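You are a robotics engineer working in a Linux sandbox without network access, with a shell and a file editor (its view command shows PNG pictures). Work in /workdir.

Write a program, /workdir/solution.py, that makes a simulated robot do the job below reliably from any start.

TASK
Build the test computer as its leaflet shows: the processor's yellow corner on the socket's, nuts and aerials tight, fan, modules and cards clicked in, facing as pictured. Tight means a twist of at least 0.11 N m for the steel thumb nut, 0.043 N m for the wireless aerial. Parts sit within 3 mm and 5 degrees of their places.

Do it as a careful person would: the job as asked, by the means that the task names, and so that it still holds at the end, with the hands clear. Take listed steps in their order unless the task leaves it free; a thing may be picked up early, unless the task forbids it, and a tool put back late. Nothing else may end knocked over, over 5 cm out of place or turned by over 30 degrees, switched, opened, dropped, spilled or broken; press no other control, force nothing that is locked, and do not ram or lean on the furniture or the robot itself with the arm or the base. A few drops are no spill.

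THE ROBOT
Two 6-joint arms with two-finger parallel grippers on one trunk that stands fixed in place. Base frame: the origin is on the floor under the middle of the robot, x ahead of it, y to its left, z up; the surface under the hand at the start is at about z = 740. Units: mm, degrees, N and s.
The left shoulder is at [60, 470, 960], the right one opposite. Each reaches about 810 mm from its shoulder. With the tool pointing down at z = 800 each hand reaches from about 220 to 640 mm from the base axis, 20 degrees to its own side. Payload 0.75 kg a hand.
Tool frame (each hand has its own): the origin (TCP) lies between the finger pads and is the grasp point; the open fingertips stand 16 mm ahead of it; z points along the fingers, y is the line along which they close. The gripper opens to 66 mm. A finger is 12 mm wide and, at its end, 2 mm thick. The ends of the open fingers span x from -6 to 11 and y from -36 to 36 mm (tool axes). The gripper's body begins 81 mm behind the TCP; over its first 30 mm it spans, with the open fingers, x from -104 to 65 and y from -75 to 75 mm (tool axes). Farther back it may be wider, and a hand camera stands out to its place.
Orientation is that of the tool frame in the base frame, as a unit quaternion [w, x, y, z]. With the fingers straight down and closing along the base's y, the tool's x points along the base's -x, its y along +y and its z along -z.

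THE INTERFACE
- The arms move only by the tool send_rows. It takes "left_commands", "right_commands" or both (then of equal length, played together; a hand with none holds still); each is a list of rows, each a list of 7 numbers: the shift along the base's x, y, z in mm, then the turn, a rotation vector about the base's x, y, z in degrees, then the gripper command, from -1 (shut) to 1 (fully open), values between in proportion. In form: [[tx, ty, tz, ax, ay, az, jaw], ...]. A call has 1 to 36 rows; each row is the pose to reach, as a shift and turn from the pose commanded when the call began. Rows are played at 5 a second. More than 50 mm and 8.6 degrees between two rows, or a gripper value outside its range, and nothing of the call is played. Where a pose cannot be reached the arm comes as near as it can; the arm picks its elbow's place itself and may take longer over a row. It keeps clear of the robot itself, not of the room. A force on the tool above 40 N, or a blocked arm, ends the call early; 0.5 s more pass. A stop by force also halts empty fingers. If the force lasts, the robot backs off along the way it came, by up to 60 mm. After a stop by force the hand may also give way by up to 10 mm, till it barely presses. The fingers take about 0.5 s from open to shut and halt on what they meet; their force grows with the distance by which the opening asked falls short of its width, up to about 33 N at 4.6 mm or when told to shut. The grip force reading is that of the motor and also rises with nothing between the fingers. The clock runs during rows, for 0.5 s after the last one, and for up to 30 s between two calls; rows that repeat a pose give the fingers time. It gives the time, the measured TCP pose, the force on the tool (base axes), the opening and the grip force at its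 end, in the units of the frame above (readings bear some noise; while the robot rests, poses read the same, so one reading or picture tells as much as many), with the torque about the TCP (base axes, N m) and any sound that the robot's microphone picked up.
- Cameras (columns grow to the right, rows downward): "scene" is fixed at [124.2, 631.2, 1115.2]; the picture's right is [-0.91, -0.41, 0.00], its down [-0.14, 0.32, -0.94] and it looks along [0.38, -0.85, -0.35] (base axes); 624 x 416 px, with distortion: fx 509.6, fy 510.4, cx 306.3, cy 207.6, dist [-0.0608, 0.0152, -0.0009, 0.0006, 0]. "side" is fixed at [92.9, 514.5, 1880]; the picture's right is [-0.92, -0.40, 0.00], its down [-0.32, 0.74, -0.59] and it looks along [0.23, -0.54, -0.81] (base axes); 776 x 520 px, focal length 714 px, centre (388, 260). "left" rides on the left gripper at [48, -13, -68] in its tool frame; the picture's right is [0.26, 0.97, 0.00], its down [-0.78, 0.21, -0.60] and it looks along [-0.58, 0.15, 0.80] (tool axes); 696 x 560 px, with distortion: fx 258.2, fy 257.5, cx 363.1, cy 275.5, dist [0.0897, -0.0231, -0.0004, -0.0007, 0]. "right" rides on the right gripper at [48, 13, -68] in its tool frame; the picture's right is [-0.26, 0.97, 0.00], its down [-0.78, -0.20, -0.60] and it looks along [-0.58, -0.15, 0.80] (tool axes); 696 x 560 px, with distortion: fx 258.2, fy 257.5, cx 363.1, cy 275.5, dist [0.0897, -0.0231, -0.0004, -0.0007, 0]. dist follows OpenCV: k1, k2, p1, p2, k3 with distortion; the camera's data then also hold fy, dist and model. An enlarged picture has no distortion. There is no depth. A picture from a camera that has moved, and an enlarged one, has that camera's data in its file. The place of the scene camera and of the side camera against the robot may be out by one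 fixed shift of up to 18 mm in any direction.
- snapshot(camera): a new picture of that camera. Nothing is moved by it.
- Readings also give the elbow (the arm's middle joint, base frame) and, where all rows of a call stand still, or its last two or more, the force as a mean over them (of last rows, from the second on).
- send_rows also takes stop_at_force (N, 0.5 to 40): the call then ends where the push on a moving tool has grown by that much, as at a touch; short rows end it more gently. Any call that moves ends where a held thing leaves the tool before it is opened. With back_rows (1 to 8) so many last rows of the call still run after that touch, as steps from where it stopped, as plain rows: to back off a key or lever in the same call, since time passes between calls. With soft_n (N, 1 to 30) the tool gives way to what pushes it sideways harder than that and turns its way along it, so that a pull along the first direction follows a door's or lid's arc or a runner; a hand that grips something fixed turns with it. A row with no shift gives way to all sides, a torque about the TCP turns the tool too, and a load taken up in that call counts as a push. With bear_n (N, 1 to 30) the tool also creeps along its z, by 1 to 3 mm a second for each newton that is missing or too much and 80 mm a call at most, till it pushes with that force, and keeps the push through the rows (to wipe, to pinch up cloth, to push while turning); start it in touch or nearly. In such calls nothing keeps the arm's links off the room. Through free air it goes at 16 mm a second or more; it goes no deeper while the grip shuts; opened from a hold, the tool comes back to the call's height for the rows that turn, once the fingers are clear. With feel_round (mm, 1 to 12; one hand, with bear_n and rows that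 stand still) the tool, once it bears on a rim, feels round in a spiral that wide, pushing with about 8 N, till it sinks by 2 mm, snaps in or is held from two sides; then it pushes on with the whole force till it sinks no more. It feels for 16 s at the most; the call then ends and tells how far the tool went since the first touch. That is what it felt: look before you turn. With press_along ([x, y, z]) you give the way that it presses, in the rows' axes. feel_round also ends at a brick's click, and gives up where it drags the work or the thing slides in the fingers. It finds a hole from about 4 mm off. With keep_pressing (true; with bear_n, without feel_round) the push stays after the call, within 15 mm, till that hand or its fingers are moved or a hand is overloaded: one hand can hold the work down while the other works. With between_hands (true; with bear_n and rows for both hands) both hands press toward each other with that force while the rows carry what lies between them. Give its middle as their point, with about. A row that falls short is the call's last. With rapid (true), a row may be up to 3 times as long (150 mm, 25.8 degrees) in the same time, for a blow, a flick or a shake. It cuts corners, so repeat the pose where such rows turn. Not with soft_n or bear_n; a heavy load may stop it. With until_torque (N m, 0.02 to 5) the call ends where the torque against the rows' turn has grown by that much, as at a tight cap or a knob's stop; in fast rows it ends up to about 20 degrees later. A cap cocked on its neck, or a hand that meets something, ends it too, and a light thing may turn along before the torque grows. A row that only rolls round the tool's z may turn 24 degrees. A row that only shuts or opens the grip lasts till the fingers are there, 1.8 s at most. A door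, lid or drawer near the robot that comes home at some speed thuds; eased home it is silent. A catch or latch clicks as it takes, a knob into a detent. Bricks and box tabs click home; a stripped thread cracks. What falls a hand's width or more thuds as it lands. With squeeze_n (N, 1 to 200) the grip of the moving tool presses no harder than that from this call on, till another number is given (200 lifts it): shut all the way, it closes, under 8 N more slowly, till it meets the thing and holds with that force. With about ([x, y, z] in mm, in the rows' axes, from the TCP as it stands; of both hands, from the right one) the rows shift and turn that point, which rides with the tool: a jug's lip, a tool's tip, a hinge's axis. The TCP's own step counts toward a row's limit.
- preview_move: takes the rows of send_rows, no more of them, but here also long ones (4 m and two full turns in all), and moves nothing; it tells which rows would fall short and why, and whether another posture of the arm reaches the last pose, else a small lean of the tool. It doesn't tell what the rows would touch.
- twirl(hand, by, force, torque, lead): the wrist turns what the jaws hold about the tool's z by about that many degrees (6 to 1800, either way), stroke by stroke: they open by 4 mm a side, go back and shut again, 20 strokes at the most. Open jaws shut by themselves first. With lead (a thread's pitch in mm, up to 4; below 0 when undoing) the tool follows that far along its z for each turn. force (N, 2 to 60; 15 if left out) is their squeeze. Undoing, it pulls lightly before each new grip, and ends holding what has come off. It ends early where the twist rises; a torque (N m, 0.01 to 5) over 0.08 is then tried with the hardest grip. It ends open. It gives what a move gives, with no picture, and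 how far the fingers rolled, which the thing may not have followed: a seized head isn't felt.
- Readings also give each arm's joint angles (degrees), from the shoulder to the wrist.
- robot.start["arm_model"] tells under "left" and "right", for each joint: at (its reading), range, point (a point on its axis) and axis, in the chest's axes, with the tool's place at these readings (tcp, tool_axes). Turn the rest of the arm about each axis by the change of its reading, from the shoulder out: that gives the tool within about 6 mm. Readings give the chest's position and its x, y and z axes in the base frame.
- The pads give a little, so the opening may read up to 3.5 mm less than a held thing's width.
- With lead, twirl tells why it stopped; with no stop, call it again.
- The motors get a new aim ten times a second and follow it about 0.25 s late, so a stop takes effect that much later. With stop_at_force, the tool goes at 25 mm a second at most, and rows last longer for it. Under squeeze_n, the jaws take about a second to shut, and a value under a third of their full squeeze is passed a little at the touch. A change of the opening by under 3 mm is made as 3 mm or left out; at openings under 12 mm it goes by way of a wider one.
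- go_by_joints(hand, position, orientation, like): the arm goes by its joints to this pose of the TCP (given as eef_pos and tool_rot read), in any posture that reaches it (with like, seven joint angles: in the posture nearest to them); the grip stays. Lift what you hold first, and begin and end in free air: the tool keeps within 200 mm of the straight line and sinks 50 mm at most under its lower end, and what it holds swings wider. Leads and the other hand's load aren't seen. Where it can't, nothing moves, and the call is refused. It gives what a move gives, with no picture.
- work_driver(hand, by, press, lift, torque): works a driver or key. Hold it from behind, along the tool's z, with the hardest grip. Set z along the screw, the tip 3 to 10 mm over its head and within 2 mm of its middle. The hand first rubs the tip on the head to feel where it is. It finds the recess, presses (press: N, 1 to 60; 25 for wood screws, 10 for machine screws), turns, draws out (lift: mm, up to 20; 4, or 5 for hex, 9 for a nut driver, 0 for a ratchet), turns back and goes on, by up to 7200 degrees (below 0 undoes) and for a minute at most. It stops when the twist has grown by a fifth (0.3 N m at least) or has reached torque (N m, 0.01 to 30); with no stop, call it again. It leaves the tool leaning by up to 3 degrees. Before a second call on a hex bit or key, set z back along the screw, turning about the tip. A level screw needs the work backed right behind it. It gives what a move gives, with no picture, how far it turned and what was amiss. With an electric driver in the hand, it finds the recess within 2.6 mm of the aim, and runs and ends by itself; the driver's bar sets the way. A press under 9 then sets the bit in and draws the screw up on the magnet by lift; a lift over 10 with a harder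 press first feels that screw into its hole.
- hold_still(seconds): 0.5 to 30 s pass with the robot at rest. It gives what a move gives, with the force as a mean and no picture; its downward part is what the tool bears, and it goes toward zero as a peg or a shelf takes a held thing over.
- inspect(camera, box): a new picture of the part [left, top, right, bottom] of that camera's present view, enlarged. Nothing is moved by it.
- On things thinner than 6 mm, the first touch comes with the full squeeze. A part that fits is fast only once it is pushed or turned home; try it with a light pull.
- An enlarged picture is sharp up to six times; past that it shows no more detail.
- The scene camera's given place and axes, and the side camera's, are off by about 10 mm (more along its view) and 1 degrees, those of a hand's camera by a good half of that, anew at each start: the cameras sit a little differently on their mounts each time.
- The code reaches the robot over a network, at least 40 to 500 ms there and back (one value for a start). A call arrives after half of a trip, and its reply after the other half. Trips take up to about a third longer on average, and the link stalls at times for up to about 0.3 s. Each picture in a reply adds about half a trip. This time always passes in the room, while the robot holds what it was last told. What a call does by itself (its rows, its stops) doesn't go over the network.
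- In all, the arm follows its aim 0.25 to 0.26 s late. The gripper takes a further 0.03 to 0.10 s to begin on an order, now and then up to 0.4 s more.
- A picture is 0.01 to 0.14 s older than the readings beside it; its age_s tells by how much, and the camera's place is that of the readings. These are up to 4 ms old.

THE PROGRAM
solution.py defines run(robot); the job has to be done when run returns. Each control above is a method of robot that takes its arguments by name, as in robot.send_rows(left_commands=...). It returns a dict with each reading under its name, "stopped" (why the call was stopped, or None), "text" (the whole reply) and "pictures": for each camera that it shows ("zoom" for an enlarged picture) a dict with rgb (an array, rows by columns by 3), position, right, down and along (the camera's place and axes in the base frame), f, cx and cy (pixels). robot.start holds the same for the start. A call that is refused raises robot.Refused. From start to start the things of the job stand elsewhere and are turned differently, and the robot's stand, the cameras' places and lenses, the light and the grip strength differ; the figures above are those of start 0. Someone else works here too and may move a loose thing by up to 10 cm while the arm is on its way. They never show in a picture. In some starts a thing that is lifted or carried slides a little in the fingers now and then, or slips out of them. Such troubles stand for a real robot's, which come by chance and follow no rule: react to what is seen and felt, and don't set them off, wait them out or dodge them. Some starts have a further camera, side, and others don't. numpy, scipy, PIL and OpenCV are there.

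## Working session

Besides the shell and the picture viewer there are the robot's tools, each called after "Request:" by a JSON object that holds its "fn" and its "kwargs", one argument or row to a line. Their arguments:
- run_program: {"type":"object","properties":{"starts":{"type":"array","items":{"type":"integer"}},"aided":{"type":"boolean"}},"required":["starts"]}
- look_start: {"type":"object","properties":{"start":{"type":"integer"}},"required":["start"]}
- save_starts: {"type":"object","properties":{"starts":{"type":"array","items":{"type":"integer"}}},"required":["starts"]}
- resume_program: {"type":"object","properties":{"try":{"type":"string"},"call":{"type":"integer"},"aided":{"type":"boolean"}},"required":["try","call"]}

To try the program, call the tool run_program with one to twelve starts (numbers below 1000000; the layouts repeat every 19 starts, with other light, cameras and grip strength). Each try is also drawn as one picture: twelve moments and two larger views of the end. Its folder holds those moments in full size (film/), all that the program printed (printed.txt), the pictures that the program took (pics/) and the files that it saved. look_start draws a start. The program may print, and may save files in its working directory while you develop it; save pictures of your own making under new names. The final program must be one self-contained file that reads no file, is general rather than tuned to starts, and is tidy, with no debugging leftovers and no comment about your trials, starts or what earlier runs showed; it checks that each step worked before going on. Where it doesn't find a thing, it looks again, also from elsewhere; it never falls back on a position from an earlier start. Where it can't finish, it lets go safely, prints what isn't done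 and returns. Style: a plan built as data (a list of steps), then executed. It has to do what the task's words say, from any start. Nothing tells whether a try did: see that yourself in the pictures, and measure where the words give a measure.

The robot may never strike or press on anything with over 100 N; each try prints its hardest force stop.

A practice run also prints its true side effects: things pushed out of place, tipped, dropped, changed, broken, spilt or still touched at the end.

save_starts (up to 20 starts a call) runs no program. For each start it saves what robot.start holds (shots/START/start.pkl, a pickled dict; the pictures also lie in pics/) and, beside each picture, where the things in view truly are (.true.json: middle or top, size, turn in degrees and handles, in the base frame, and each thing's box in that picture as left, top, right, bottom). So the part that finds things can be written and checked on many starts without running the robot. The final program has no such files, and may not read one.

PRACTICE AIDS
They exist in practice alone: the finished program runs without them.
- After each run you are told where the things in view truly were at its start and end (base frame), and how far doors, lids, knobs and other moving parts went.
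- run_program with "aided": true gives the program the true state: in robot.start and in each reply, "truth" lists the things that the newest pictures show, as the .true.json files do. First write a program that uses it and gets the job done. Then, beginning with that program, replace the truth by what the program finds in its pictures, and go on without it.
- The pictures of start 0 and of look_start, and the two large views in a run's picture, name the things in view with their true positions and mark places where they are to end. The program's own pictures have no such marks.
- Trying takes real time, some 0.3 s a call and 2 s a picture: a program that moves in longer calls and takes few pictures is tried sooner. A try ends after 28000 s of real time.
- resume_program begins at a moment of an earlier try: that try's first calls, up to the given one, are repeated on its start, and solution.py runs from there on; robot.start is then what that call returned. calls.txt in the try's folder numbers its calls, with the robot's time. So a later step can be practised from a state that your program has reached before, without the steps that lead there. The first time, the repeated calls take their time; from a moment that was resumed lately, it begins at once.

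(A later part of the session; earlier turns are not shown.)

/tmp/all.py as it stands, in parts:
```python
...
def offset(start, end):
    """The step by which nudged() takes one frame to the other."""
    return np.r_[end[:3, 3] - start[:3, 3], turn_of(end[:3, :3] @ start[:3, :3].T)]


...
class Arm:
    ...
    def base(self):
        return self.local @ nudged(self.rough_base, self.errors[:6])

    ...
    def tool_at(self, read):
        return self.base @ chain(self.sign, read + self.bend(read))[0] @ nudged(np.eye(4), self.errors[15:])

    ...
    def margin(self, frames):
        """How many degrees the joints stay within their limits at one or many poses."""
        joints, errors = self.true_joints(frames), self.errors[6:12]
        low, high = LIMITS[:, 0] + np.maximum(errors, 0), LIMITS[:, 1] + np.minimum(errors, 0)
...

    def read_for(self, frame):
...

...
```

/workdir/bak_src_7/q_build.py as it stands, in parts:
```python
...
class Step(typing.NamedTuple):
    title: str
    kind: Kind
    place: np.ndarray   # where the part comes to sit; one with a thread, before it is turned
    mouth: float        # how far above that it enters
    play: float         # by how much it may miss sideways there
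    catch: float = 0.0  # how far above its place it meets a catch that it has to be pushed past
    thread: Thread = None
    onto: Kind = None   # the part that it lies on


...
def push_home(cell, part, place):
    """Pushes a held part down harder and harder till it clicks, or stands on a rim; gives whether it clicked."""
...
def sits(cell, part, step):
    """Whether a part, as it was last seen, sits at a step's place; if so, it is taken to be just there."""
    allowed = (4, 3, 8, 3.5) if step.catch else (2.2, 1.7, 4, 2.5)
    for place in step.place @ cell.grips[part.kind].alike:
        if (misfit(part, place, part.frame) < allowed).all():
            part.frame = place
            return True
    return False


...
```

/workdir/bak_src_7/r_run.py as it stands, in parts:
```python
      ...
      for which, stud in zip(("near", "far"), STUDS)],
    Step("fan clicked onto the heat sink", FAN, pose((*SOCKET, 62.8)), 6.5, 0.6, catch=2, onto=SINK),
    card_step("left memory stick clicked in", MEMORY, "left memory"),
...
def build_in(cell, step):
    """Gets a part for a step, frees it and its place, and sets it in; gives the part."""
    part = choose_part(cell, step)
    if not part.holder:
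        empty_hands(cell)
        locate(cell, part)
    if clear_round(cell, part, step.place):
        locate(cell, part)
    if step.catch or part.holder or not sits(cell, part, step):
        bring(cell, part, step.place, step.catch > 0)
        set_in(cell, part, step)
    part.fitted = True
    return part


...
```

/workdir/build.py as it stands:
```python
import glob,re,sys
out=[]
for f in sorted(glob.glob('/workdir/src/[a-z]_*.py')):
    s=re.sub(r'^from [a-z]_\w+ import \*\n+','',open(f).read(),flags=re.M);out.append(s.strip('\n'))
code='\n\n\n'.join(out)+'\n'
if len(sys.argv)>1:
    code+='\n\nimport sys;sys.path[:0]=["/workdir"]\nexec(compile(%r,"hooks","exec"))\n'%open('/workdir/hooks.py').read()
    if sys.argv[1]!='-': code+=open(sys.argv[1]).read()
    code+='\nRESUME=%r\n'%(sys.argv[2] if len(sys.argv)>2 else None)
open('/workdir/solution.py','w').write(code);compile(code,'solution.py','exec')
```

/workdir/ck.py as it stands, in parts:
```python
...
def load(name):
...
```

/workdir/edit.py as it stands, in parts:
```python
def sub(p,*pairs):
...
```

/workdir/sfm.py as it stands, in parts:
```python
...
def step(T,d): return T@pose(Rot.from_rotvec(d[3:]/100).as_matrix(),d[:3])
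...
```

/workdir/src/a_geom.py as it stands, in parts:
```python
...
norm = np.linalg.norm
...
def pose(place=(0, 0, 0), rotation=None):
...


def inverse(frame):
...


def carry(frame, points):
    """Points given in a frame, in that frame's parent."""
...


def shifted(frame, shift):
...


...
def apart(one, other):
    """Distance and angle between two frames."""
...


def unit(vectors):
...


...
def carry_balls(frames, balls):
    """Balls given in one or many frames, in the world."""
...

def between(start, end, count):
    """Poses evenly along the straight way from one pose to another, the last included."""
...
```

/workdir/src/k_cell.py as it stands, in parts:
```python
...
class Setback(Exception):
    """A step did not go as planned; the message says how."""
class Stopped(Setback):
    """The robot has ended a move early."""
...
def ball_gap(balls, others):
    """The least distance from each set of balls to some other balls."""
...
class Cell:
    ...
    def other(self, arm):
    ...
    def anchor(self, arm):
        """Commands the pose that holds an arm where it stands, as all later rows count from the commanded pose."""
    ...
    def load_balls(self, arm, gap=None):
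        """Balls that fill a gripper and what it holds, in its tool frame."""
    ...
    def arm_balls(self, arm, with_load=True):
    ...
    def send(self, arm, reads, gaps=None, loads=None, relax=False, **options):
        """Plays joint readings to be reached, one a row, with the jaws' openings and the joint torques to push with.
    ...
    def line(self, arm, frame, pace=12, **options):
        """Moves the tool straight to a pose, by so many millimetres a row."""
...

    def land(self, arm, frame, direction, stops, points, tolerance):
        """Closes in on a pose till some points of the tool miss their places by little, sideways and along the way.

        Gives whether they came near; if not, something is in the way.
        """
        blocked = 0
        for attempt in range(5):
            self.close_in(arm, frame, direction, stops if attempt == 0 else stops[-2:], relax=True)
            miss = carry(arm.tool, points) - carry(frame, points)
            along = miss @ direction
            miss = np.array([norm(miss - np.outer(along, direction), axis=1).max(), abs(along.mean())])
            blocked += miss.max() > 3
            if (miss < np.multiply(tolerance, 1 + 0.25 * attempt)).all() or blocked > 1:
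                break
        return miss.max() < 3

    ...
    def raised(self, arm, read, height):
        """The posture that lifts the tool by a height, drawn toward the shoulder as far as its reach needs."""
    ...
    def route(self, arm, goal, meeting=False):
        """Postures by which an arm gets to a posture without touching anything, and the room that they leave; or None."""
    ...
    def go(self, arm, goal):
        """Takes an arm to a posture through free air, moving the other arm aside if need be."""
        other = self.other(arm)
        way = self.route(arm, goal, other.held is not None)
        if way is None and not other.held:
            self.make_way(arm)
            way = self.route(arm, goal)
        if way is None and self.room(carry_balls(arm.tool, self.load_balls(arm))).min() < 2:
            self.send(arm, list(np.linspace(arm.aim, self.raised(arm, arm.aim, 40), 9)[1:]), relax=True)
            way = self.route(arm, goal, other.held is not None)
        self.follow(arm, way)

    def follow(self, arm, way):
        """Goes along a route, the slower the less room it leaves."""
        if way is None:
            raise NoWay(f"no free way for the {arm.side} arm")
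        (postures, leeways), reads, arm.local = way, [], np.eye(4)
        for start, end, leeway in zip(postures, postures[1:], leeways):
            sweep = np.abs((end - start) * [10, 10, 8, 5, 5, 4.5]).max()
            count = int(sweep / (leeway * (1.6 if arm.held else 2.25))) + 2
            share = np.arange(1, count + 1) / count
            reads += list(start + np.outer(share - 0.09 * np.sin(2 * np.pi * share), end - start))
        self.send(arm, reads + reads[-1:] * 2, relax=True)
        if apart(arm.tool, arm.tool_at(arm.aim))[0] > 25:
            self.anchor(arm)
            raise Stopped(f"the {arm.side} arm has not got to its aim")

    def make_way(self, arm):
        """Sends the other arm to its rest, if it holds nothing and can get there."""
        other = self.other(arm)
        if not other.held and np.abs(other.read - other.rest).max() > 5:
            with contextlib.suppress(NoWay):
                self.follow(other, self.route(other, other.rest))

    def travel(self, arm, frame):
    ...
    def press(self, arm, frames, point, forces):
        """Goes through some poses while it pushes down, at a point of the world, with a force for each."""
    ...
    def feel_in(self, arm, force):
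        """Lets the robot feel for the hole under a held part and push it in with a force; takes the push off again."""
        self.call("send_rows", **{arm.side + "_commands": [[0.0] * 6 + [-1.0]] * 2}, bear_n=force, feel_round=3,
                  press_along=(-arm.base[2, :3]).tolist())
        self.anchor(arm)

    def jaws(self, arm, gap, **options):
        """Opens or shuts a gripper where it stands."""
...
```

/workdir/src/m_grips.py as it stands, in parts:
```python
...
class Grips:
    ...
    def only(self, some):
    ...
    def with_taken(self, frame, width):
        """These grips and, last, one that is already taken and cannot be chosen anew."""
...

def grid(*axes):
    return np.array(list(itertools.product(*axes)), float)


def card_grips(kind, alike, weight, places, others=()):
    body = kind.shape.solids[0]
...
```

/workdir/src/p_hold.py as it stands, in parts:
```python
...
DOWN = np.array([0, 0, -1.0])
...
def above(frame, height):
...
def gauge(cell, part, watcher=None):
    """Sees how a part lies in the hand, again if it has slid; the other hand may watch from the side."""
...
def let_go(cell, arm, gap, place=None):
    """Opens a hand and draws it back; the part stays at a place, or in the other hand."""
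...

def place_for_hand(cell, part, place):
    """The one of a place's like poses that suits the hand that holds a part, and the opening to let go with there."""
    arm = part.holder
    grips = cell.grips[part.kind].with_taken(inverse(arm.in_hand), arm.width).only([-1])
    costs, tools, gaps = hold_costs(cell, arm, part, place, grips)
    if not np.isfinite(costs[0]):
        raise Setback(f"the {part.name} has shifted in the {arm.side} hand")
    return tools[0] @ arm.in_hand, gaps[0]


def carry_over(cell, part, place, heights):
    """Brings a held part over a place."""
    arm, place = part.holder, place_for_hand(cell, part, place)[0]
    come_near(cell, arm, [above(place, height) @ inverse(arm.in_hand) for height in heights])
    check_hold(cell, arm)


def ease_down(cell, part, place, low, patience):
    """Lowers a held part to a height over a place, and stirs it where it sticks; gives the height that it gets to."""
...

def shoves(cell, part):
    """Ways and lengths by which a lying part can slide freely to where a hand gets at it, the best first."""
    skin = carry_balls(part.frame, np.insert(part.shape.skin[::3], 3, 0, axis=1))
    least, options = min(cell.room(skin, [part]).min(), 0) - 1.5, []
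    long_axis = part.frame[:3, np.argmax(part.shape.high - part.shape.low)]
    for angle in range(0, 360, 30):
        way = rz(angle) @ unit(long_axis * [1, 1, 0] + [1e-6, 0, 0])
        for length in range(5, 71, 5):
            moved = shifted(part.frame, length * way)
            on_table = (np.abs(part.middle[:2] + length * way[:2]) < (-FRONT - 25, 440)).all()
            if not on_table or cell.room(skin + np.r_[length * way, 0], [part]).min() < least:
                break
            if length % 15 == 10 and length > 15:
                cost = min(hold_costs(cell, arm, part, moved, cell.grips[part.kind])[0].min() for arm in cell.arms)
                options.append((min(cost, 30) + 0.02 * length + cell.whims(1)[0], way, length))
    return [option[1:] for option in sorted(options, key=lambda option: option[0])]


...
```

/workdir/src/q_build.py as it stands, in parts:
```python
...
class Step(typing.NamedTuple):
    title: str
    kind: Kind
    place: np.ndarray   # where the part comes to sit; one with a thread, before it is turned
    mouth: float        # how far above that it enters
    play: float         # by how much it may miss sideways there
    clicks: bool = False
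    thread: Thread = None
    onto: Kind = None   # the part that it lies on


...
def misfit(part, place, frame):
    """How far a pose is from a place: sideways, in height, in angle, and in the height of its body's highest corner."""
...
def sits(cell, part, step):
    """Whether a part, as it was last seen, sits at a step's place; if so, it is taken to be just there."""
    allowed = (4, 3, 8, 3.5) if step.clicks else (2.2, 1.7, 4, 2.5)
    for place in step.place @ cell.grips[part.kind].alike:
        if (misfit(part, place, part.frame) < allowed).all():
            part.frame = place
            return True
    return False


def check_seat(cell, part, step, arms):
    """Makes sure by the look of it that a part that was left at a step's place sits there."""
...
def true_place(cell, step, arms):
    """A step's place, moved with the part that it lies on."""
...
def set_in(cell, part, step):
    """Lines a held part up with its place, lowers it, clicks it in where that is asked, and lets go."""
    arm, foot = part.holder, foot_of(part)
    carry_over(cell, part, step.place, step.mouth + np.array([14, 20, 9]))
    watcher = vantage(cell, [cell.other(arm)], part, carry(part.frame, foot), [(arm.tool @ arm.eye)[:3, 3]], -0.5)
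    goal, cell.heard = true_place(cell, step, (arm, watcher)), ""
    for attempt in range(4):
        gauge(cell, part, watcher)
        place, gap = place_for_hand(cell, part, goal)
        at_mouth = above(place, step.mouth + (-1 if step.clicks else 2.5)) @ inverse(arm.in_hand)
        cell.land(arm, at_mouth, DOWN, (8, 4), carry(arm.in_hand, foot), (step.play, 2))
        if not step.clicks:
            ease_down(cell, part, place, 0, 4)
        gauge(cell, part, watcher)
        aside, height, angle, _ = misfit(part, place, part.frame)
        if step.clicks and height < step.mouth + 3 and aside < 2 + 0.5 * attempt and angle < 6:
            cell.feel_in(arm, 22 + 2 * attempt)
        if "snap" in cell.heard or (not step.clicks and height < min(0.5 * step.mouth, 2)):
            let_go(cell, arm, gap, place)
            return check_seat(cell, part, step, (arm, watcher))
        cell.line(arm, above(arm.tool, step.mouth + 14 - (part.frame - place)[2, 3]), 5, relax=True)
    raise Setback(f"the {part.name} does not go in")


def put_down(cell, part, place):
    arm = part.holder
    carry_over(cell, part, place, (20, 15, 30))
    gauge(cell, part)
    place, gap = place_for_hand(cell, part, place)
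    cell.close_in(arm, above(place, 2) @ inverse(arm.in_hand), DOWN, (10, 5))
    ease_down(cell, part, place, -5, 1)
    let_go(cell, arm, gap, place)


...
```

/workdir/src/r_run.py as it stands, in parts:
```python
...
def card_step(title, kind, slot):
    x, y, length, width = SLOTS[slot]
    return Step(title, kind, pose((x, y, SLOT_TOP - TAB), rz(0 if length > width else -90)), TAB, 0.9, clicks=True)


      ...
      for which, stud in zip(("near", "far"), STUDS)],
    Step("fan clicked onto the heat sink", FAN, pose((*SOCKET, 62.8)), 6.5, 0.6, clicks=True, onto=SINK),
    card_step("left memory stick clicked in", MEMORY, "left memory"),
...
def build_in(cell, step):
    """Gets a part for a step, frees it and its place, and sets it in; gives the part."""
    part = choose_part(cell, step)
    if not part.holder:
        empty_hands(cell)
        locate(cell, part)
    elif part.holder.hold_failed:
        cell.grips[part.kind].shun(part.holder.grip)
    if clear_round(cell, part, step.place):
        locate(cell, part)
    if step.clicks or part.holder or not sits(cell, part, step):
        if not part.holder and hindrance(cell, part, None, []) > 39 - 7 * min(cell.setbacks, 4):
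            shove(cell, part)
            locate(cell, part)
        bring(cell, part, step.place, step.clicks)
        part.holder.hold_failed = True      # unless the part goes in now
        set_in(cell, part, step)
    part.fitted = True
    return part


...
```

```bash
cd /workdir && cat src/n_scene.py src/l_survey.py; cat ck.py lg.py
```

```text
from m_grips import *


# ---------------------------------------------------------------- keeping track of the parts

SURE = 0.3
LEAFLET = Shape([box(0, 0, 1, 420, 0, 297)], spacing=10)


def find_leaflet(views):
    """The leaflet and the room behind it; all the room in which it may lean, if it does not show."""
    lean = pose((-96.4, 0, 5.2), ry(30))
    outline = carry(pose((290, 10, 0)) @ lean, LEAFLET.edges[:, 0])
    views = sorted(views, key=lambda view: -view.shows(view.project(outline)).sum())[:6]
    frames = np.array([pose((x, y, 0), rz(yaw)) @ lean
                       for x, y, yaw in grid(range(235, 350, 5), range(-50, 80, 6), np.arange(-15, 16, 1.5))])
    scores = Search(views, [], []).edge_score(LEAFLET, frames, views, 60)
    frame, support = max((fit(LEAFLET, frame, views, (4, 2.5, 1.5), (frame, trust((10, 10, 1), (0.5, 0.5, 3))))
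                          for frame in frames[np.argsort(-scores)[:4]]), key=lambda found: found[1])
    if support < 0.45:
        return Thing("leaflet", leaflet_shape(), np.eye(4), veil=0.6)
    return Thing("leaflet", Shape([box(47, 0, 100, 426, -10, 300)], spacing=30), frame, veil=0.4)


def search_in(cell, views, without=(), *stretch):
    """A search in some views, in which all things but some are known."""
    known = [thing for thing in cell.things if thing.frame is not None and thing not in (UNSEEN, *without)]
    return Search(views, [(thing.shape, thing.frame) for thing in known],
                  [(FLOOR, np.eye(4), 0.6)] + [(thing.shape, thing.frame, thing.veil) for thing in known], *stretch)


def take_stock(cell):
    """Looks round and finds all the parts."""
    try:
        views = look_round(cell)
    except Setback:
        views = look_round(cell)
    cell.things = [Thing("mainboard", MAINBOARD, np.eye(4), veil=0.4, fitted=True),
                   Thing("tray", TRAY, np.eye(4), veil=1),
                   Thing("deck", DECK, cell.arms[0].base, veil=1), find_leaflet(views)]
    search, doubtful = search_in(cell, views), []
    for kind in KINDS:
        sureness, frame = search.find(kind)
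        cell.things.append(Thing(kind.name, kind.shape, frame, kind))
        if frame is not None:
            search.take(kind.shape, frame)
        if sureness < SURE:
            doubtful.append(cell.things[-1])
    for part in doubtful:
        with watchful(cell), contextlib.suppress(Setback):
            locate(cell, part)


@contextlib.contextmanager
def watchful(cell):
    """Keeps the hands above anything that may lie on the table unseen."""
    cell.things.append(UNSEEN)
    try:
        yield
    finally:
        cell.things.remove(UNSEEN)


def visible_share(cell, arm, eyes, points, part):
    """For each eye, the share of some points that neither the things nor the other arm hide."""
    rays = unit(eyes[:, None] - points)
    steps = np.r_[6:40:6, 45:130:14, 150:260:25][:, None]
    probes = np.insert(points[:, None] + steps * rays[:, :, None], 3, 0, axis=-1)
    free = cell.room(probes, [part, UNSEEN]).min(-1) > 0
    return (free & (ball_gap(probes, cell.arm_balls(cell.other(arm), False)) > 1)).mean(1)


def vantage(cell, arms, part, points, eyes=(), steep=0.0):
    """Takes a hand to where its camera sees some points of a part well, and from another side than some eyes do."""
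    target, options = points.mean(0), []
    for arm in arms:
        frames = np.concatenate([viewpoints(cell, arm, target, distance, (0, 18, 35, 50), room=14).reshape(-1, 4, 4)
                                 for distance in (190, 240, 300, 370)])
        if len(frames):
            frames = frames[ball_gap(carry_balls(frames, coarse_hand(OPEN)), cell.arm_balls(cell.other(arm))) > 25]
        if not len(frames):
            continue
        cameras = (frames @ arm.eye)[:, :3, 3]
        sides = unit(cameras - target)
        novelty = np.minimum(cdist(sides, unit(np.array(eyes) - target)).min(1), 1) if len(eyes) else 0
        worth = novelty + steep * sides[:, 2] - 0.003 * norm(cameras - target, axis=1) - 0.0003 * effort(arm, frames)
        worth += 0.1 * cell.whims(len(frames)) - 0.5 * np.exp(-arm.margin(frames) / 6)
        if part.holder:
            worth += np.minimum(specks_in_sight(frames @ arm.eye), 50) / 60
        some = np.argsort(-worth)[:260]
        worth = worth[some] + 2.5 * visible_share(cell, arm, cameras[some], points, part)
        options += [(worth[index], arm, frames[some[index]]) for index in np.argsort(-worth)[:24:4]]
    for _, arm, frame in sorted(options, key=lambda option: -option[0]):
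        way = cell.route(arm, arm.read_for(frame))
        if way is not None:
            cell.follow(arm, way)
            return arm
    return None


def examine(cell, part, arms):
    """Looks at a lying part from several sides, and fits it there or nearby; gives how sure that is."""
    views, sureness = [], 0
    for count in range(1, 5):
        points = carry(part.frame, part.shape.points[pick_some(8, len(part.shape.points))])
        eyes = [view.camera[:3, 3] for view in views]
        arm = (vantage(cell, arms[:1], part, points, eyes, 0.2 if views else 2)
               or vantage(cell, arms[1:], part, points, eyes, 0.2 if views else 2))
        if arm is None:
            break
        views.append(cell.look(arm, part.middle + 1.25 * (carry(part.frame, part.shape.corners) - part.middle)))
        if count >= (3 if part.kind is NUT else 2):
            search = search_in(cell, views, [part], part.middle[:2] - 130, part.middle[:2] + 130)
            sureness, frame = search.find(part.kind, [part.frame])
            moved = frame is not None and norm(carry(frame, part.shape.middle) - part.middle) > 0.5 * part.shape.radius
            if sureness > 0.6 * SURE:
                part.frame = frame
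            if moved or sureness > SURE or sureness < 0.6 * SURE:
                return 0.99 * SURE * (sureness > 0.6 * SURE) if moved else sureness
    return sureness


def seek(cell, part):
    """Looks over the whole table for a part whose place is not known."""
    part.frame, views = None, []
    with watchful(cell):
        for arm in cell.arms:
            cell.make_way(arm)
            views += survey(cell, arm, [(x, -y * arm.sign) for x, y in SPOTS + [(0, 70)]])
    part.frame = search_in(cell, views).find(part.kind)[1]


def locate(cell, part):
    """Makes sure where a lying part is."""
    for attempt in range(5):
        if part.frame is None:
            seek(cell, part)
        if part.frame is not None:
            sureness = examine(cell, part, sorted(cell.arms, key=lambda arm: norm(arm.shoulder - part.middle)))
            if sureness > SURE * (1 - 0.1 * attempt):
                return
            if sureness < 0.6 * SURE:
                part.frame = None
    raise Setback(f"the {part.name} is not to be found")
from k_cell import *


# ---------------------------------------------------------------- the first look round

SPOTS = [(150, 40), (130, 210), (130, 370), (0, 300), (-130, 370), (-130, 220), (-160, 50)]
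UNSEEN = Thing("unseen things", Shape([box(0, 0, 600, 1000, 0, 115)], spacing=100), np.eye(4), veil=1)


def leaflet_shape():
    """The room behind the tray in which the leaflet leans."""
    return Shape([box(290 + 0.35 * low, 0, 240 - 0.7 * low, 480, low, low + 27) for low in range(0, 270, 27)], spacing=60)


def viewpoints(cell, arm, target, distance, steepness=(0, 15, 30, 45), rolls=(-60, -30, 0, 30, 60), room=15):
    """Tool poses, within reach and clear of everything, from which a point shows ahead of the fingers."""
    directions = [rz(heading) @ ry(-tilt) @ [0, 0, -1.0] for tilt in steepness
                  for heading in (range(0, 360, 30) if tilt else [0])]
    ahead = pose(-(arm.eye[:3, 3] + distance * unit([-0.12, 0, 1])))
    frames = np.array([pose(target, facing(direction, roll + 30 * arm.sign)) @ ahead
                       for direction in directions for roll in rolls])
    frames = frames[arm.margin(frames) > 2]
    if len(frames):
        frames = frames[cell.room(carry_balls(frames, cell.load_balls(arm))).min(1) > room]
    return frames


def effort(arm, frames):
    """About how far an arm has to go to each pose."""
    return norm((arm.true_joints(frames) - arm.read) * [10, 10, 8, 4, 4, 3], axis=-1)


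def find_mainboard(cell, arm):
    """Finds the mainboard for one arm, and its camera's place on the gripper."""
    pictures = [cell.robot.start["pictures"][arm.side]]
    for x, y, height in ((330, 110, 270), (390, 40, 300), (300, 220, 330), (420, 160, 330), (270, 30, 260)):
        on_table = arm.base @ pose((x, -y * arm.sign, TABLE + height), facing(rz(25 * arm.sign) @ ry(-28) @ [0, 0, -1], 0))
        if arm.margin(on_table) < 0:
            continue
        cell.travel(arm, on_table)
        pictures.append(cell.robot.snapshot(camera=arm.side)["pictures"][arm.side])
        arm.eye, support = eye_in_tool(pictures[-3:], arm.mount, arm.gap)
        view = cell.view_of(arm, pictures[-1])
        patch_found = green_patch(view, PCB)
        if support < 0.4 or patch_found is None:
            continue
        middle, angle = patch_found
        for quarter in (0, 90, -90, 180):
            board = pose((*middle, 0), rz(angle + quarter)) @ pose((0, -15, 0))
            guess = cell.view_of(arm, pictures[-1])
            guess.camera = inverse(board) @ view.camera
            found = board_by_specks([guess], 30, 3, 250)
            if found[1] >= 14:
                arm.rough_base = inverse(board) @ arm.rough_base
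                arm.learn(guess.read, found[0], found[2])
                return
    raise Setback(f"the {arm.side} hand does not see the mainboard")


def calibrate(cell, arm):
    """Looks at the mainboard from several sides, to learn the arm's errors."""
    views, seen = [], [arm.read]
    for index, (x, y) in enumerate(((-40, 40), (30, 0), (-40, -30), (0, 70), (-50, 10), (20, 50), (-20, -20)) * 2):
        if len(arm.sightings) >= 7:
            break
        frames = viewpoints(cell, arm, (x, 15 - y * arm.sign, PCB), (230, 270)[index % 2], (0, 20, 38), room=25)
        if not len(frames):
            continue
        novelty = cdist(arm.true_joints(frames) * [3, 2, 1.5, 1, 1, 0.7], np.array(seen) * [3, 2, 1.5, 1, 1, 0.7]).min(1)
        cell.travel(arm, frames[np.argmax(np.minimum(novelty, 45 + 12 * len(seen)) - 0.05 * effort(arm, frames))])
        seen.append(arm.read)
        views.append(cell.look(arm, doubt=(14, 2) if len(arm.sightings) < 3 else (5, 0.7)))
    if len(arm.sightings) < 4:
        raise Setback(f"the {arm.side} hand sees too little of the mainboard")
    arm.eye = refine_eye([view.picture for view in views], arm.eye, arm.gap)
    return views


def refine_eye(pictures, eye, gap):
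    frame, _ = fit(Fingers(gap), np.eye(4), [View(picture, eye) for picture in pictures], (0.3, 0.15),
                      (np.eye(4), trust(2, 0.5)))
    return inverse(frame) @ eye


def survey(cell, arm, spots):
    """Pictures of some spots of the table."""
    views = []
    for x, y in spots:
        for distance in (290, 340, 400):
            frames = viewpoints(cell, arm, (x, y, MAT), distance, (0, 12, 24, 36), room=25)
            if len(frames):
                cell.travel(arm, frames[np.argmin(effort(arm, frames) + 900 * frames[:, 2, 2])])
                views.append(cell.look(arm))
                break
    return views


def look_round(cell):
    """Finds the mainboard with both hands and takes pictures of all the table around it."""
    for arm in cell.arms:
        cell.go(arm, arm.rest)
        arm.rough_base, arm.errors, arm.sightings = pose((0, 0, -TABLE)), np.zeros(21), []
    cell.things, views = [], []
    for arm in cell.arms:
        find_mainboard(cell, arm)
        other = cell.other(arm)
        if not other.sightings:
            other.rough_base = arm.base
        cell.things = [UNSEEN, Thing("leaflet", leaflet_shape(), np.eye(4)), Thing("deck", DECK, arm.base)]
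        views += calibrate(cell, arm)
        views += survey(cell, arm, [(x, -y * arm.sign) for x, y in SPOTS])
        cell.go(arm, arm.rest)
    for view in views:
        view.arm.local = np.eye(4)
        if view.doubt > 0.3:
            view.camera = view.arm.tool_at(view.read) @ view.arm.eye
    for arm in cell.arms:
        arm.mat = mat_colour([view for view in views if view.arm is arm])
    for view in views:
        view.mat = view.arm.mat
    return views
"offline: from ck import *; cell=load('021_start9/ck_0146')"
import subprocess,os,sys,glob,re,types
_code='\n'.join(re.sub(r'^from [a-z]_\w+ import \*\n+','',open(f).read(),flags=re.M) for f in sorted(glob.glob('/workdir/src/[a-z]_*.py')))
open('/tmp/all.py','w').write(_code);exec(compile(_code,'/tmp/all.py','exec'))
exec(open('/workdir/hooks.py').read().split("def wrap(")[0])
def load(name):
    n,cell=Un(open(glob.glob('/workdir/runs/'+name+'*')[0],'rb')).load();cell.grips=all_grips();[a.__dict__.setdefault('hold_failed',False) for a in cell.arms];[t.__dict__.setdefault("turned",0.) for t in cell.things];cell.__dict__.update(slides=0,setbacks=0,random=np.random.default_rng(0));return cell
def nearest(cell,balls,skip=()):
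    out=[]
    for t in cell.things:
        if t.frame is not None and t not in skip:
            d=depth_in(t.shape.solids,carry(inverse(t.frame),balls[:,:3])).min(1)-balls[:,3];out.append((round(d.min(),1),t.name,balls[d.argmin()].round()))
    return sorted(out,key=lambda o:o[0])[:3]
def unpack(d,cell):
    if d is None: return None
    v=View(d['picture'],d['camera']);v.free=np.unpackbits(d['free'])[:v.free.size].reshape(v.free.shape).astype(np.float32);v.doubt=d['doubt'];v.mat=d['mat'];v.picture=d['picture']
    v.arm=[a for a in cell.arms if a.side==d['side']][0];v.close=unpack(d['close'],cell);return v
def views_of(f,cell):
    d=pickle.load(open(glob.glob('/workdir/runs/'+f+'*.pkl')[0],'rb'));return [unpack(v,cell) for v in d['views']],d
KIND={k.name:k for k in KINDS}
def show(rows,size=(440,352)):
    Image.fromarray(np.vstack([np.hstack([overlay(v,[(sh,X)],size) for v in vs]) for vs,sh,X in rows])).save('/tmp/a.png')
tilt=lambda X: round(float(np.degrees(np.arccos(np.clip(X[2,2],-1,1)))),1)
"lg.py RUN first last [skip-regex] : compact log"
import sys,re
run,a,b=sys.argv[1],int(sys.argv[2]),int(sys.argv[3]);skip=sys.argv[4] if len(sys.argv)>4 else 'zzz';n=0
for l in open(f'/workdir/runs/{run}/log.txt'):
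    m=re.match(r'\[(\d+)\]',l);n=int(m[1]) if m else n
    if a<=n<=b and 'stops so far' not in l and not re.search(skip,l):
        l=re.sub(r'-?\d+\.\d\d(?=[ \]])',lambda m:m[0] if abs(float(m[0]))<1 and l[:m.start()].count('[')==l[:m.start()].count(']') else f'{float(m[0]):.1f}',l.rstrip())
        for x,y in (('measure','m'),('doubt','d'),('change','ch'),('memory stick','RAM'),('thumb nut','nut'),(' module',''),(' card',''),('send_rows ',''),('; the commanded pose is now the measured one','')): l=l.replace(x,y)
        print(re.sub(r'\[ ','[',re.sub(' +',' ',l)).replace('-0.0','0').replace('0.0 ','0 ')[:170])
```

```bash
cd /workdir && cat mis.py; cat src/a_geom.py; ./py mis.py 041_start42 041_start53 | head -40; ls runs | tail -12
```

```text
"mis.py RUN: moves that ended far from their aim"
import sys,numpy as np
np.set_printoptions(precision=1,suppress=True,linewidth=200)
for r in sys.argv[1:]:
    M=np.loadtxt(f'runs/{r}/moves.txt');print(r)
    for s in (-1,1):
        m=M[(M[:,1]==s)&(M[:,3]==0)];e=m[:,23:29]-m[:,11:17];bad=np.abs(e*[1,.8,.8,1,1,1]).max(1)>1.0
        print(' ',s,len(m),' '.join(f'{int(n)}' for n in m[bad,0]))
import contextlib
import copy
import itertools
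import typing

import cv2
import numpy as np
from scipy.linalg import block_diag
from scipy.spatial import cKDTree
from scipy.spatial.distance import cdist
from scipy.spatial.transform import Rotation

norm = np.linalg.norm


# ---------------------------------------------------------------- geometry

def turn(vector):
    """Rotation matrix of a rotation vector in degrees."""
    return cv2.Rodrigues(np.radians(np.asarray(vector, float)))[0]


def turn_of(matrix):
    """Rotation vector in degrees of the rotation in a matrix or pose."""
    return np.degrees(cv2.Rodrigues(np.ascontiguousarray(matrix[:3, :3]))[0].ravel())


def rx(angle):
    return turn([angle, 0, 0])


def ry(angle):
    return turn([0, angle, 0])


def rz(angle):
    return turn([0, 0, angle])


def pose(place=(0, 0, 0), rotation=None):
    result = np.eye(4)
    result[:3, 3] = place
    if rotation is not None:
        result[:3, :3] = rotation
    return result


def inverse(frame):
    return pose(-frame[:3, :3].T @ frame[:3, 3], frame[:3, :3].T)


def carry(frame, points):
    """Points given in a frame, in that frame's parent."""
    return np.asarray(points, float) @ frame[:3, :3].T + frame[:3, 3]


def shifted(frame, shift):
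    return pose(frame[:3, 3] + shift, frame[:3, :3])


def nudged(frame, step):
    """The frame shifted by step[:3] and turned by step[3:] about its own origin, in its parent's axes."""
    return pose(frame[:3, 3] + step[:3], turn(step[3:]) @ frame[:3, :3])


def offset(start, end):
    """The step by which nudged() takes one frame to the other."""
    return np.r_[end[:3, 3] - start[:3, 3], turn_of(end[:3, :3] @ start[:3, :3].T)]


def about(place):
    """The matrix that makes of a small shift and turn about a place the same one about the origin."""
    matrix = np.eye(6)
    matrix[:3, 3:] = np.radians(np.cross(place, np.eye(3))).T
    return matrix


def apart(one, other):
    """Distance and angle between two frames."""
    step = offset(one, other)
    return norm(step[:3]), norm(step[3:])


def unit(vectors):
    vectors = np.asarray(vectors, float)
    return vectors / np.maximum(norm(vectors, axis=-1, keepdims=True), 1e-9)


def square(matrix):
    """The rotation nearest to a matrix."""
    u, _, v = np.linalg.svd(matrix)
    return u @ v


def carry_balls(frames, balls):
    """Balls given in one or many frames, in the world."""
    middles = balls[:, :3] @ np.swapaxes(frames[..., :3, :3], -1, -2) + frames[..., None, :3, 3]
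    return np.concatenate([middles, np.broadcast_to(balls[:, 3:], (*middles.shape[:-1], 1))], -1)


def between(start, end, count):
    """Poses evenly along the straight way from one pose to another, the last included."""
    step = offset(start, end)
    return [nudged(start, step * share) for share in np.arange(1, count + 1) / count]


def facing(direction, roll=0):
    """Orientation of a tool that points in a direction, its camera toward the robot's back and then rolled."""
    tip = np.cross([0, 0, -1.0], direction)
    angle = np.degrees(np.arctan2(norm(tip), -direction[2]))
    return turn(unit(tip) * angle) @ rz(roll) @ ry(180)
041_start42
  -1 410 15 242 246 260 261 264 406 417 1316 1324 1325 1326 1335 1341 1544 1545 1546 1547 1548 1549 1550 1551 1552 1554 1557 1558 1559 1631 1632 1633 1636 1637 1638 1641 1643 1644 1645 1646
  1 326 209 494 497 498 499 500 503 508 523 588 589 590 591 595 767 770 772 774 804 807 865 869 874 909 1457
041_start53
  -1 387 19 23 103 151 154 245 287 290 293 315 941 958 994 1008 1013 1036 1052 1083 1118 1139 1142 1145 1218 1229 1230 1231 1232 1233 1234 1235 1236 1245 1269 1274 1366 1374 1375 1376 1377 1378 1379 1380 1381 1389 1410 1414 1480 1489 1490 1491 1502 1527 1531 1534 1565 1581 1588 1589 1590 1591 1592 1593 1594 1596 1608 1610 1621 1626 1627 1628 1629 1804 1819 1820 1823 1831
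  1 410 508 510 511 512 572 575 592 593 594 1261 1671
036_start0
037_start0
037_start3
038_start0
038_start3
039_start1
039_start6
040_start13
040_start4
041_start42
041_start53
042_start0
```

```bash
cd /workdir && cat > /tmp/e1.py <<'EOF'
from edit import *
sub('m_grips.py',('''def grid(*axes):
    return np.array(list(itertools.product(*axes)), float)


''',''))
sub('a_geom.py',('''def square(matrix):''','''def grid(*axes):
    return np.array(list(itertools.product(*axes)), float)


def square(matrix):'''))
sub('k_cell.py',
('''    def land(self, arm, frame, direction, stops, points, tolerance):''','''    def land(self, arm, frame, direction, stops, points, tolerance, relax=True):'''),
('stops if attempt == 0 else stops[-2:], relax=True)','stops if attempt == 0 else stops[-2:], relax)'),
('''        if way is None and self.room(carry_balls(arm.tool, self.load_balls(arm))).min() < 2:
            self.send(arm, list(np.linspace(arm.aim, self.raised(arm, arm.aim, 40), 9)[1:]), relax=True)
            way = self.route(arm, goal, other.held is not None)
        self.follow(arm, way)
''','''        if way is None and self.edge_away(arm):
            way = self.route(arm, goal, other.held is not None)
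        self.follow(arm, way)

    def edge_away(self, arm):
        """Takes a hemmed-in hand a little way off, upward if it holds something; gives whether it has moved."""
        tool, others = arm.tool_at(arm.aim), self.arm_balls(self.other(arm))
        ways = np.vstack([unit(grid(*[(-1, 0, 1)] * 3)), -tool[:3, 2]])
        paths = np.array([[shifted(tool, length * way) for length in (0, 4, 8, 14, 22, 30, 40)] for way in ways])
        balls = carry_balls(paths, self.load_balls(arm))
        room = np.minimum(self.room(balls).min(-1), ball_gap(balls, others))
        if arm.held:
            goal = self.raised(arm, arm.aim, 40) if room[0, 0] < 2 else None
        else:
            good = (arm.margin(paths).min(1) > min(arm.margin(tool), 0) - 1) & (room.min(1) > room[0, 0] - 1.5)
            gain = np.where(good, (room - room[0, 0]).sum(1), 0)
            goal = arm.read_for(paths[gain.argmax(), -1]) if gain.max() > 10 else None
        if goal is not None:
            self.send(arm, list(np.linspace(arm.aim, goal, 9)[1:]), relax=True)
        return goal is not None
'''),
('''        if apart(arm.tool, arm.tool_at(arm.aim))[0] > 25:
            self.anchor(arm)
            raise Stopped(f"the {arm.side} arm has not got to its aim")
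''','''        if np.abs(arm.read - arm.aim).max() > 1.2:
            miss = apart(arm.tool, arm.tool_at(arm.aim))[0]
            self.anchor(arm)
            if miss > 25:
                raise Stopped(f"the {arm.side} arm has not got to its aim")
            self.send(arm, reads[-1:] * 3, relax=True)
'''),
('''            with contextlib.suppress(NoWay):
                self.follow(other, self.route(other, other.rest))
''','''            way = self.route(other, other.rest) or (self.edge_away(other) and self.route(other, other.rest))
            if way:
                self.follow(other, way)
'''),
('''                  press_along=(-arm.base[2, :3]).tolist())
        self.anchor(arm)
''','''                  press_along=(-arm.base[2, :3]).tolist())
        self.anchor(arm)
        self.anchor(self.other(arm))
'''))
sub('p_hold.py',
('''def place_for_hand(cell, part, place):
    """The one of a place's like poses that suits the hand that holds a part, and the opening to let go with there."""
    arm = part.holder
    grips = cell.grips[part.kind].with_taken(inverse(arm.in_hand), arm.width).only([-1])
''','''def place_for_hand(cell, part, place, nearest=True):
    """The one of a place's like poses that is nearest to a held part's, or suits its hand, and the opening to let go with."""
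    arm = part.holder
    grips = cell.grips[part.kind].with_taken(inverse(arm.in_hand), arm.width).only([-1])
    if nearest:
        grips.alike = min(grips.alike, key=lambda like: apart(place @ like, part.frame)[1])[None]
'''),
('place_for_hand(cell, part, place)[0]\n    come_near','place_for_hand(cell, part, place, False)[0]\n    come_near'),
('''def shoves(cell, part):''','''def push_home(cell, part, place, most):
    """Pushes a held part down harder and harder, up to a force, till it clicks or turns out to stand on a rim."""
    arm, heights, aim = part.holder, [part.frame[2, 3] - place[2, 3]], np.inf
    for force in range(4, most + 1, 4):
        aim = max(min(aim, heights[-1] - 1), 0)
        cell.press(arm, [above(place, aim) @ inverse(arm.in_hand)] * 4, place[:3, 3], force - np.array([2, 0, 0, 0]))
        heights.append(part.frame[2, 3] - place[2, 3])
        gives_way = norm(part.frame[:2, 3] - place[:2, 3]) > 4 or heights[-1] < -4
        if "snap" in cell.heard or gives_way or (force >= 16 and heights[-1] > max(heights[1] - 0.5, 3)):
            break
    tool = above(place, max(heights[-1], 0)) @ inverse(arm.in_hand)
    cell.press(arm, [tool] * 4, place[:3, 3], force * np.array([0.6, 0.3, 0, 0]))


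def shoves(cell, part):'''))
sub('q_build.py',
('    clicks: bool = False\n','    catch: float = 0.0  # how far above its place it meets a catch that it has to be pushed past\n'),
('if step.clicks else (2.2','if step.catch else (2.2'))
between('q_build.py','    goal, cell.heard = true_place','def put_down','''    goal, cell.heard, lengthwise = true_place(cell, step, (arm, watcher)), "", 0
    for attempt in range(5):
        gauge(cell, part, watcher)
        place, gap = place_for_hand(cell, part, goal)
        aim = place @ pose((lengthwise, 0, 0))
        cell.land(arm, above(aim, step.mouth - 1) @ inverse(arm.in_hand), DOWN, (8, 4), carry(arm.in_hand, foot),
                  (step.play, 2.5), relax=False)
        ease_down(cell, part, aim, step.catch, 1 if step.catch and attempt % 2 == 0 else 4)
        aside, height, angle, _ = misfit(part, aim, part.frame)
        if step.catch and height < step.mouth + 1.5 and aside < 3.5 and angle < 6:
            if attempt == 3:
                cell.feel_in(arm, 26)
            else:
                push_home(cell, part, aim, 28 if attempt else 24)
        if "snap" not in cell.heard:
            gauge(cell, part, watcher)
        height = part.frame[2, 3] - place[2, 3]
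        if "snap" in cell.heard or (not step.catch and abs(height) < min(0.5 * step.mouth, 2)):
            let_go(cell, arm, gap, place)
            return check_seat(cell, part, step, (arm, watcher))
        rise = 2 * part.shape.solids[0, 3] * part.frame[2, 0]     # the end that stands higher has missed
        lengthwise = np.clip(0.5 * lengthwise - 0.4 * rise, -1.2, 1.2)
        cell.line(arm, above(arm.tool, step.mouth + 14 - height), 5, relax=True)
    raise Setback(f"the {part.name} does not go in")


''')
sub('r_run.py',('TAB, 0.9, clicks=True)','TAB, 0.9, catch=5)'),('0.6, clicks=True, onto','0.6, catch=2, onto'),
('if step.clicks or part.holder','if step.catch or part.holder'),('step.place, step.clicks)','step.place, step.catch > 0)'))
EOF
./py /tmp/e1.py 2>&1 | tail; cat edit.py; grep -n "clicks" src/*.py; sed -n 85,118p src/q_build.py
```

```text
def sub(p,*pairs):
    p='/workdir/src/'+p;s=open(p).read()
    for a,b in pairs:
        assert s.count(a)==1,(p,s.count(a),a);s=s.replace(a,b)
    open(p,'w').write(s)
def between(p,a,b,new):
    "replace from the start of a up to (not including) b; b None = end"
    p='/workdir/src/'+p;s=open(p).read();assert s.count(a)==1,(s.count(a),a);i=s.index(a);j=s.index(b,i+1) if b else len(s)
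    open(p,'w').write(s[:i]+new+s[j:])
src/p_hold.py:222:    """Pushes a held part down harder and harder, up to a force, till it clicks or turns out to stand on a rim."""
src/q_build.py:80:    """Lines a held part up with its place, lowers it, clicks it in where that is asked, and lets go."""
    for attempt in range(5):
        gauge(cell, part, watcher)
        place, gap = place_for_hand(cell, part, goal)
        aim = place @ pose((lengthwise, 0, 0))
        cell.land(arm, above(aim, step.mouth - 1) @ inverse(arm.in_hand), DOWN, (8, 4), carry(arm.in_hand, foot),
                  (step.play, 2.5), relax=False)
        ease_down(cell, part, aim, step.catch, 1 if step.catch and attempt % 2 == 0 else 4)
        aside, height, angle, _ = misfit(part, aim, part.frame)
        if step.catch and height < step.mouth + 1.5 and aside < 3.5 and angle < 6:
            if attempt == 3:
                cell.feel_in(arm, 26)
            else:
                push_home(cell, part, aim, 28 if attempt else 24)
        if "snap" not in cell.heard:
            gauge(cell, part, watcher)
        height = part.frame[2, 3] - place[2, 3]
        if "snap" in cell.heard or (not step.catch and abs(height) < min(0.5 * step.mouth, 2)):
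            let_go(cell, arm, gap, place)
            return check_seat(cell, part, step, (arm, watcher))
        rise = 2 * part.shape.solids[0, 3] * part.frame[2, 0]     # the end that stands higher has missed
        lengthwise = np.clip(0.5 * lengthwise - 0.4 * rise, -1.2, 1.2)
        cell.line(arm, above(arm.tool, step.mouth + 14 - height), 5, relax=True)
    raise Setback(f"the {part.name} does not go in")


def put_down(cell, part, place):
    arm = part.holder
    carry_over(cell, part, place, (20, 15, 30))
    gauge(cell, part)
    place, gap = place_for_hand(cell, part, place)
    cell.close_in(arm, above(place, 2) @ inverse(arm.in_hand), DOWN, (10, 5))
    ease_down(cell, part, place, -5, 1)
    let_go(cell, arm, gap, place)
```

```bash
cd /workdir && sed -i 's/TAB, 0.9, catch=5)/TAB, 0.9, catch=4.3)/' src/r_run.py && cat > /tmp/t.py <<'EOF'
from ck import *
cell=load('041_start42/ck_0784')
sent=[]
def send(arm,reads,**k):
    arm.aim=arm.read=reads[-1];sent.append(arm.side)
cell.send=send
for arm in cell.arms:
    print(arm.side,arm.held and arm.held.name,cell.route(arm,arm.rest) is not None)
    t=arm.tool;import time;t0=time.time();r=cell.edge_away(arm);print(r,offset(t,arm.tool),time.time()-t0,cell.route(arm,arm.rest) is not None)
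EOF
cp /tmp/t.py t_.py; ./py t_.py; echo 'def run(robot): dev_run(robot,steps=[5,6,7,8,9,10],quick=1)' > exp.py; ./py build.py exp.py
```

```text
left None False
True [ -0.54 -27.18  27.41   0.19  -0.14  -0.11] 0.08970475196838379 True
right memory stick True
False [0. 0. 0. 0. 0. 0.] 0.08877778053283691 True
```

Request:
{"fn": "run_program", "kwargs": {
  "starts": [42,53]
}}

```text
start 42: the program ran to its end; ended at 952 s after 499 calls; force stops 0; side effects: none; picture: runs/043_start42/film.png
truly, at the start (base frame, mm): processor middle [320.0, 180.0, 765.0], turned -90.0 degrees; copper heat sink middle [426.0, 359.0, 761.0], turned 73.0 degrees; steel thumb nut middle [238.0, 145.0, 747.0], turned -95.0 degrees; steel thumb nut middle [564.0, 230.0, 759.0], turned 84.0 degrees; cooler fan middle [400.0, 180.0, 759.0], turned -90.0 degrees; red memory stick middle [495.0, -205.0, 773.0], turned -90.0 degrees; red memory stick middle [495.0, -232.0, 761.0], turned 90.0 degrees; yellow power module middle [541.0, -377.0, 756.0], turned -90.0 degrees; orange drive module middle [450.0, -315.0, 778.0], turned -90.0 degrees; graphics card middle [569.0, -261.0, 770.0], turned -166.0 degrees; blue sound card middle [315.0, -272.0, 780.0], turned -90.0 degrees; wireless aerial middle [540.0, 300.0, 803.0], turned -90.0 degrees; wireless aerial middle [485.0, 245.0, 803.0], turned -90.0 degrees; test bench mainboard middle [440.0, -20.0, 774.0], turned -90.0 degrees; computer parts board middle [425.0, -20.0, 751.0], turned -90.0 degrees; test computer leaflet middle [710.0, 8.0, 873.0], turned -91.0 degrees
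truly, at the end (base frame, mm): processor middle [320.0, 180.0, 765.0], turned -90.0 degrees; copper heat sink middle [428.0, 364.0, 755.0], turned 73.0 degrees; steel thumb nut middle [238.0, 145.0, 747.0], turned -95.0 degrees; steel thumb nut middle [564.0, 230.0, 759.0], turned 84.0 degrees; cooler fan middle [400.0, 180.0, 759.0], turned -90.0 degrees; red memory stick middle [473.0, 86.0, 790.0], turned 90.0 degrees; red memory stick middle [473.0, -50.0, 790.0], turned -90.0 degrees; yellow power module middle [505.0, -102.0, 792.0], turned -90.0 degrees; orange drive module middle [433.0, -102.0, 795.0], turned 91.0 degrees; graphics card middle [379.0, 31.0, 804.0], turned -90.0 degrees; blue sound card middle [337.0, 55.0, 798.0], turned -90.0 degrees; wireless aerial middle [540.0, 300.0, 803.0], turned -90.0 degrees; wireless aerial middle [485.0, 245.0, 803.0], turned -90.0 degrees
stock 128 5:107 6:164 7:61 8:106 9:83 10:60 calls 499 sim 952

start 53: the program ran to its end; ended at 1748 s after 847 calls; force stops 0; side effects: none; picture: runs/043_start53/film.png
truly, at the start (base frame, mm): processor middle [320.0, 180.0, 765.0], turned -90.0 degrees; copper heat sink middle [365.0, 275.0, 767.0], turned -90.0 degrees; steel thumb nut middle [322.0, 337.0, 748.0], turned -21.0 degrees; steel thumb nut middle [608.0, 271.0, 748.0], turned -151.0 degrees; cooler fan middle [542.0, 370.0, 747.0], turned -72.0 degrees; red memory stick middle [495.0, -205.0, 773.0], turned -90.0 degrees; red memory stick middle [496.0, -249.0, 773.0], turned -90.0 degrees; yellow power module middle [581.0, -359.0, 757.0], turned 0.0 degrees; orange drive module middle [486.0, -290.0, 756.0], turned 178.0 degrees; graphics card middle [402.0, -271.0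, 770.0], turned -70.0 degrees; blue sound card middle [315.0, -272.0, 780.0], turned -90.0 degrees; wireless aerial middle [540.0, 300.0, 803.0], turned -90.0 degrees; wireless aerial middle [485.0, 245.0, 803.0], turned -90.0 degrees; test bench mainboard middle [440.0, -20.0, 774.0], turned -90.0 degrees; computer parts board middle [425.0, -20.0, 751.0], turned -90.0 degrees
truly, at the end (base frame, mm): processor middle [320.0, 180.0, 765.0], turned -90.0 degrees; copper heat sink middle [365.0, 275.0, 767.0], turned -90.0 degrees; steel thumb nut middle [322.0, 337.0, 748.0], turned -21.0 degrees; steel thumb nut middle [608.0, 271.0, 748.0], turned -151.0 degrees; cooler fan middle [542.0, 370.0, 747.0], turned -72.0 degrees; red memory stick middle [473.0, 83.0, 790.0], turned 87.0 degrees; red memory stick middle [466.0, -52.0, 790.0], turned 87.0 degrees; yellow power module middle [496.0, -106.0, 792.0], turned -93.0 degrees; orange drive module middle [503.0, -411.0, 744.0], turned 0.0 degrees; graphics card middle [377.0, 34.0, 804.0], turned -93.0 degrees; blue sound card middle [336.0, 60.0, 797.0], turned -93.0 degrees; wireless aerial middle [540.0, 300.0, 803.0], turned -90.0 degrees; wireless aerial middle [485.0, 245.0, 803.0], turned -90.0 degrees
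!! [202] orange module clicked in: the orange module has slipped from the right hand
!! [293] orange module clicked in: the orange module is not where it was
!! [423] orange module clicked in: the orange module is not where it was
!! [465] orange module clicked in: the right arm was stopped in row 7 (right hand): the held thing left the tool; the commanded pose is now the measured one
!! [501] orange module clicked in: the orange module is not where it was
!! [606] yellow module clicked in: the right hand did not get hold of the yellow module
stock 114 5:111 6:65 7:FAILED 8:304 9:102 10:68 calls 847 sim 1748
```

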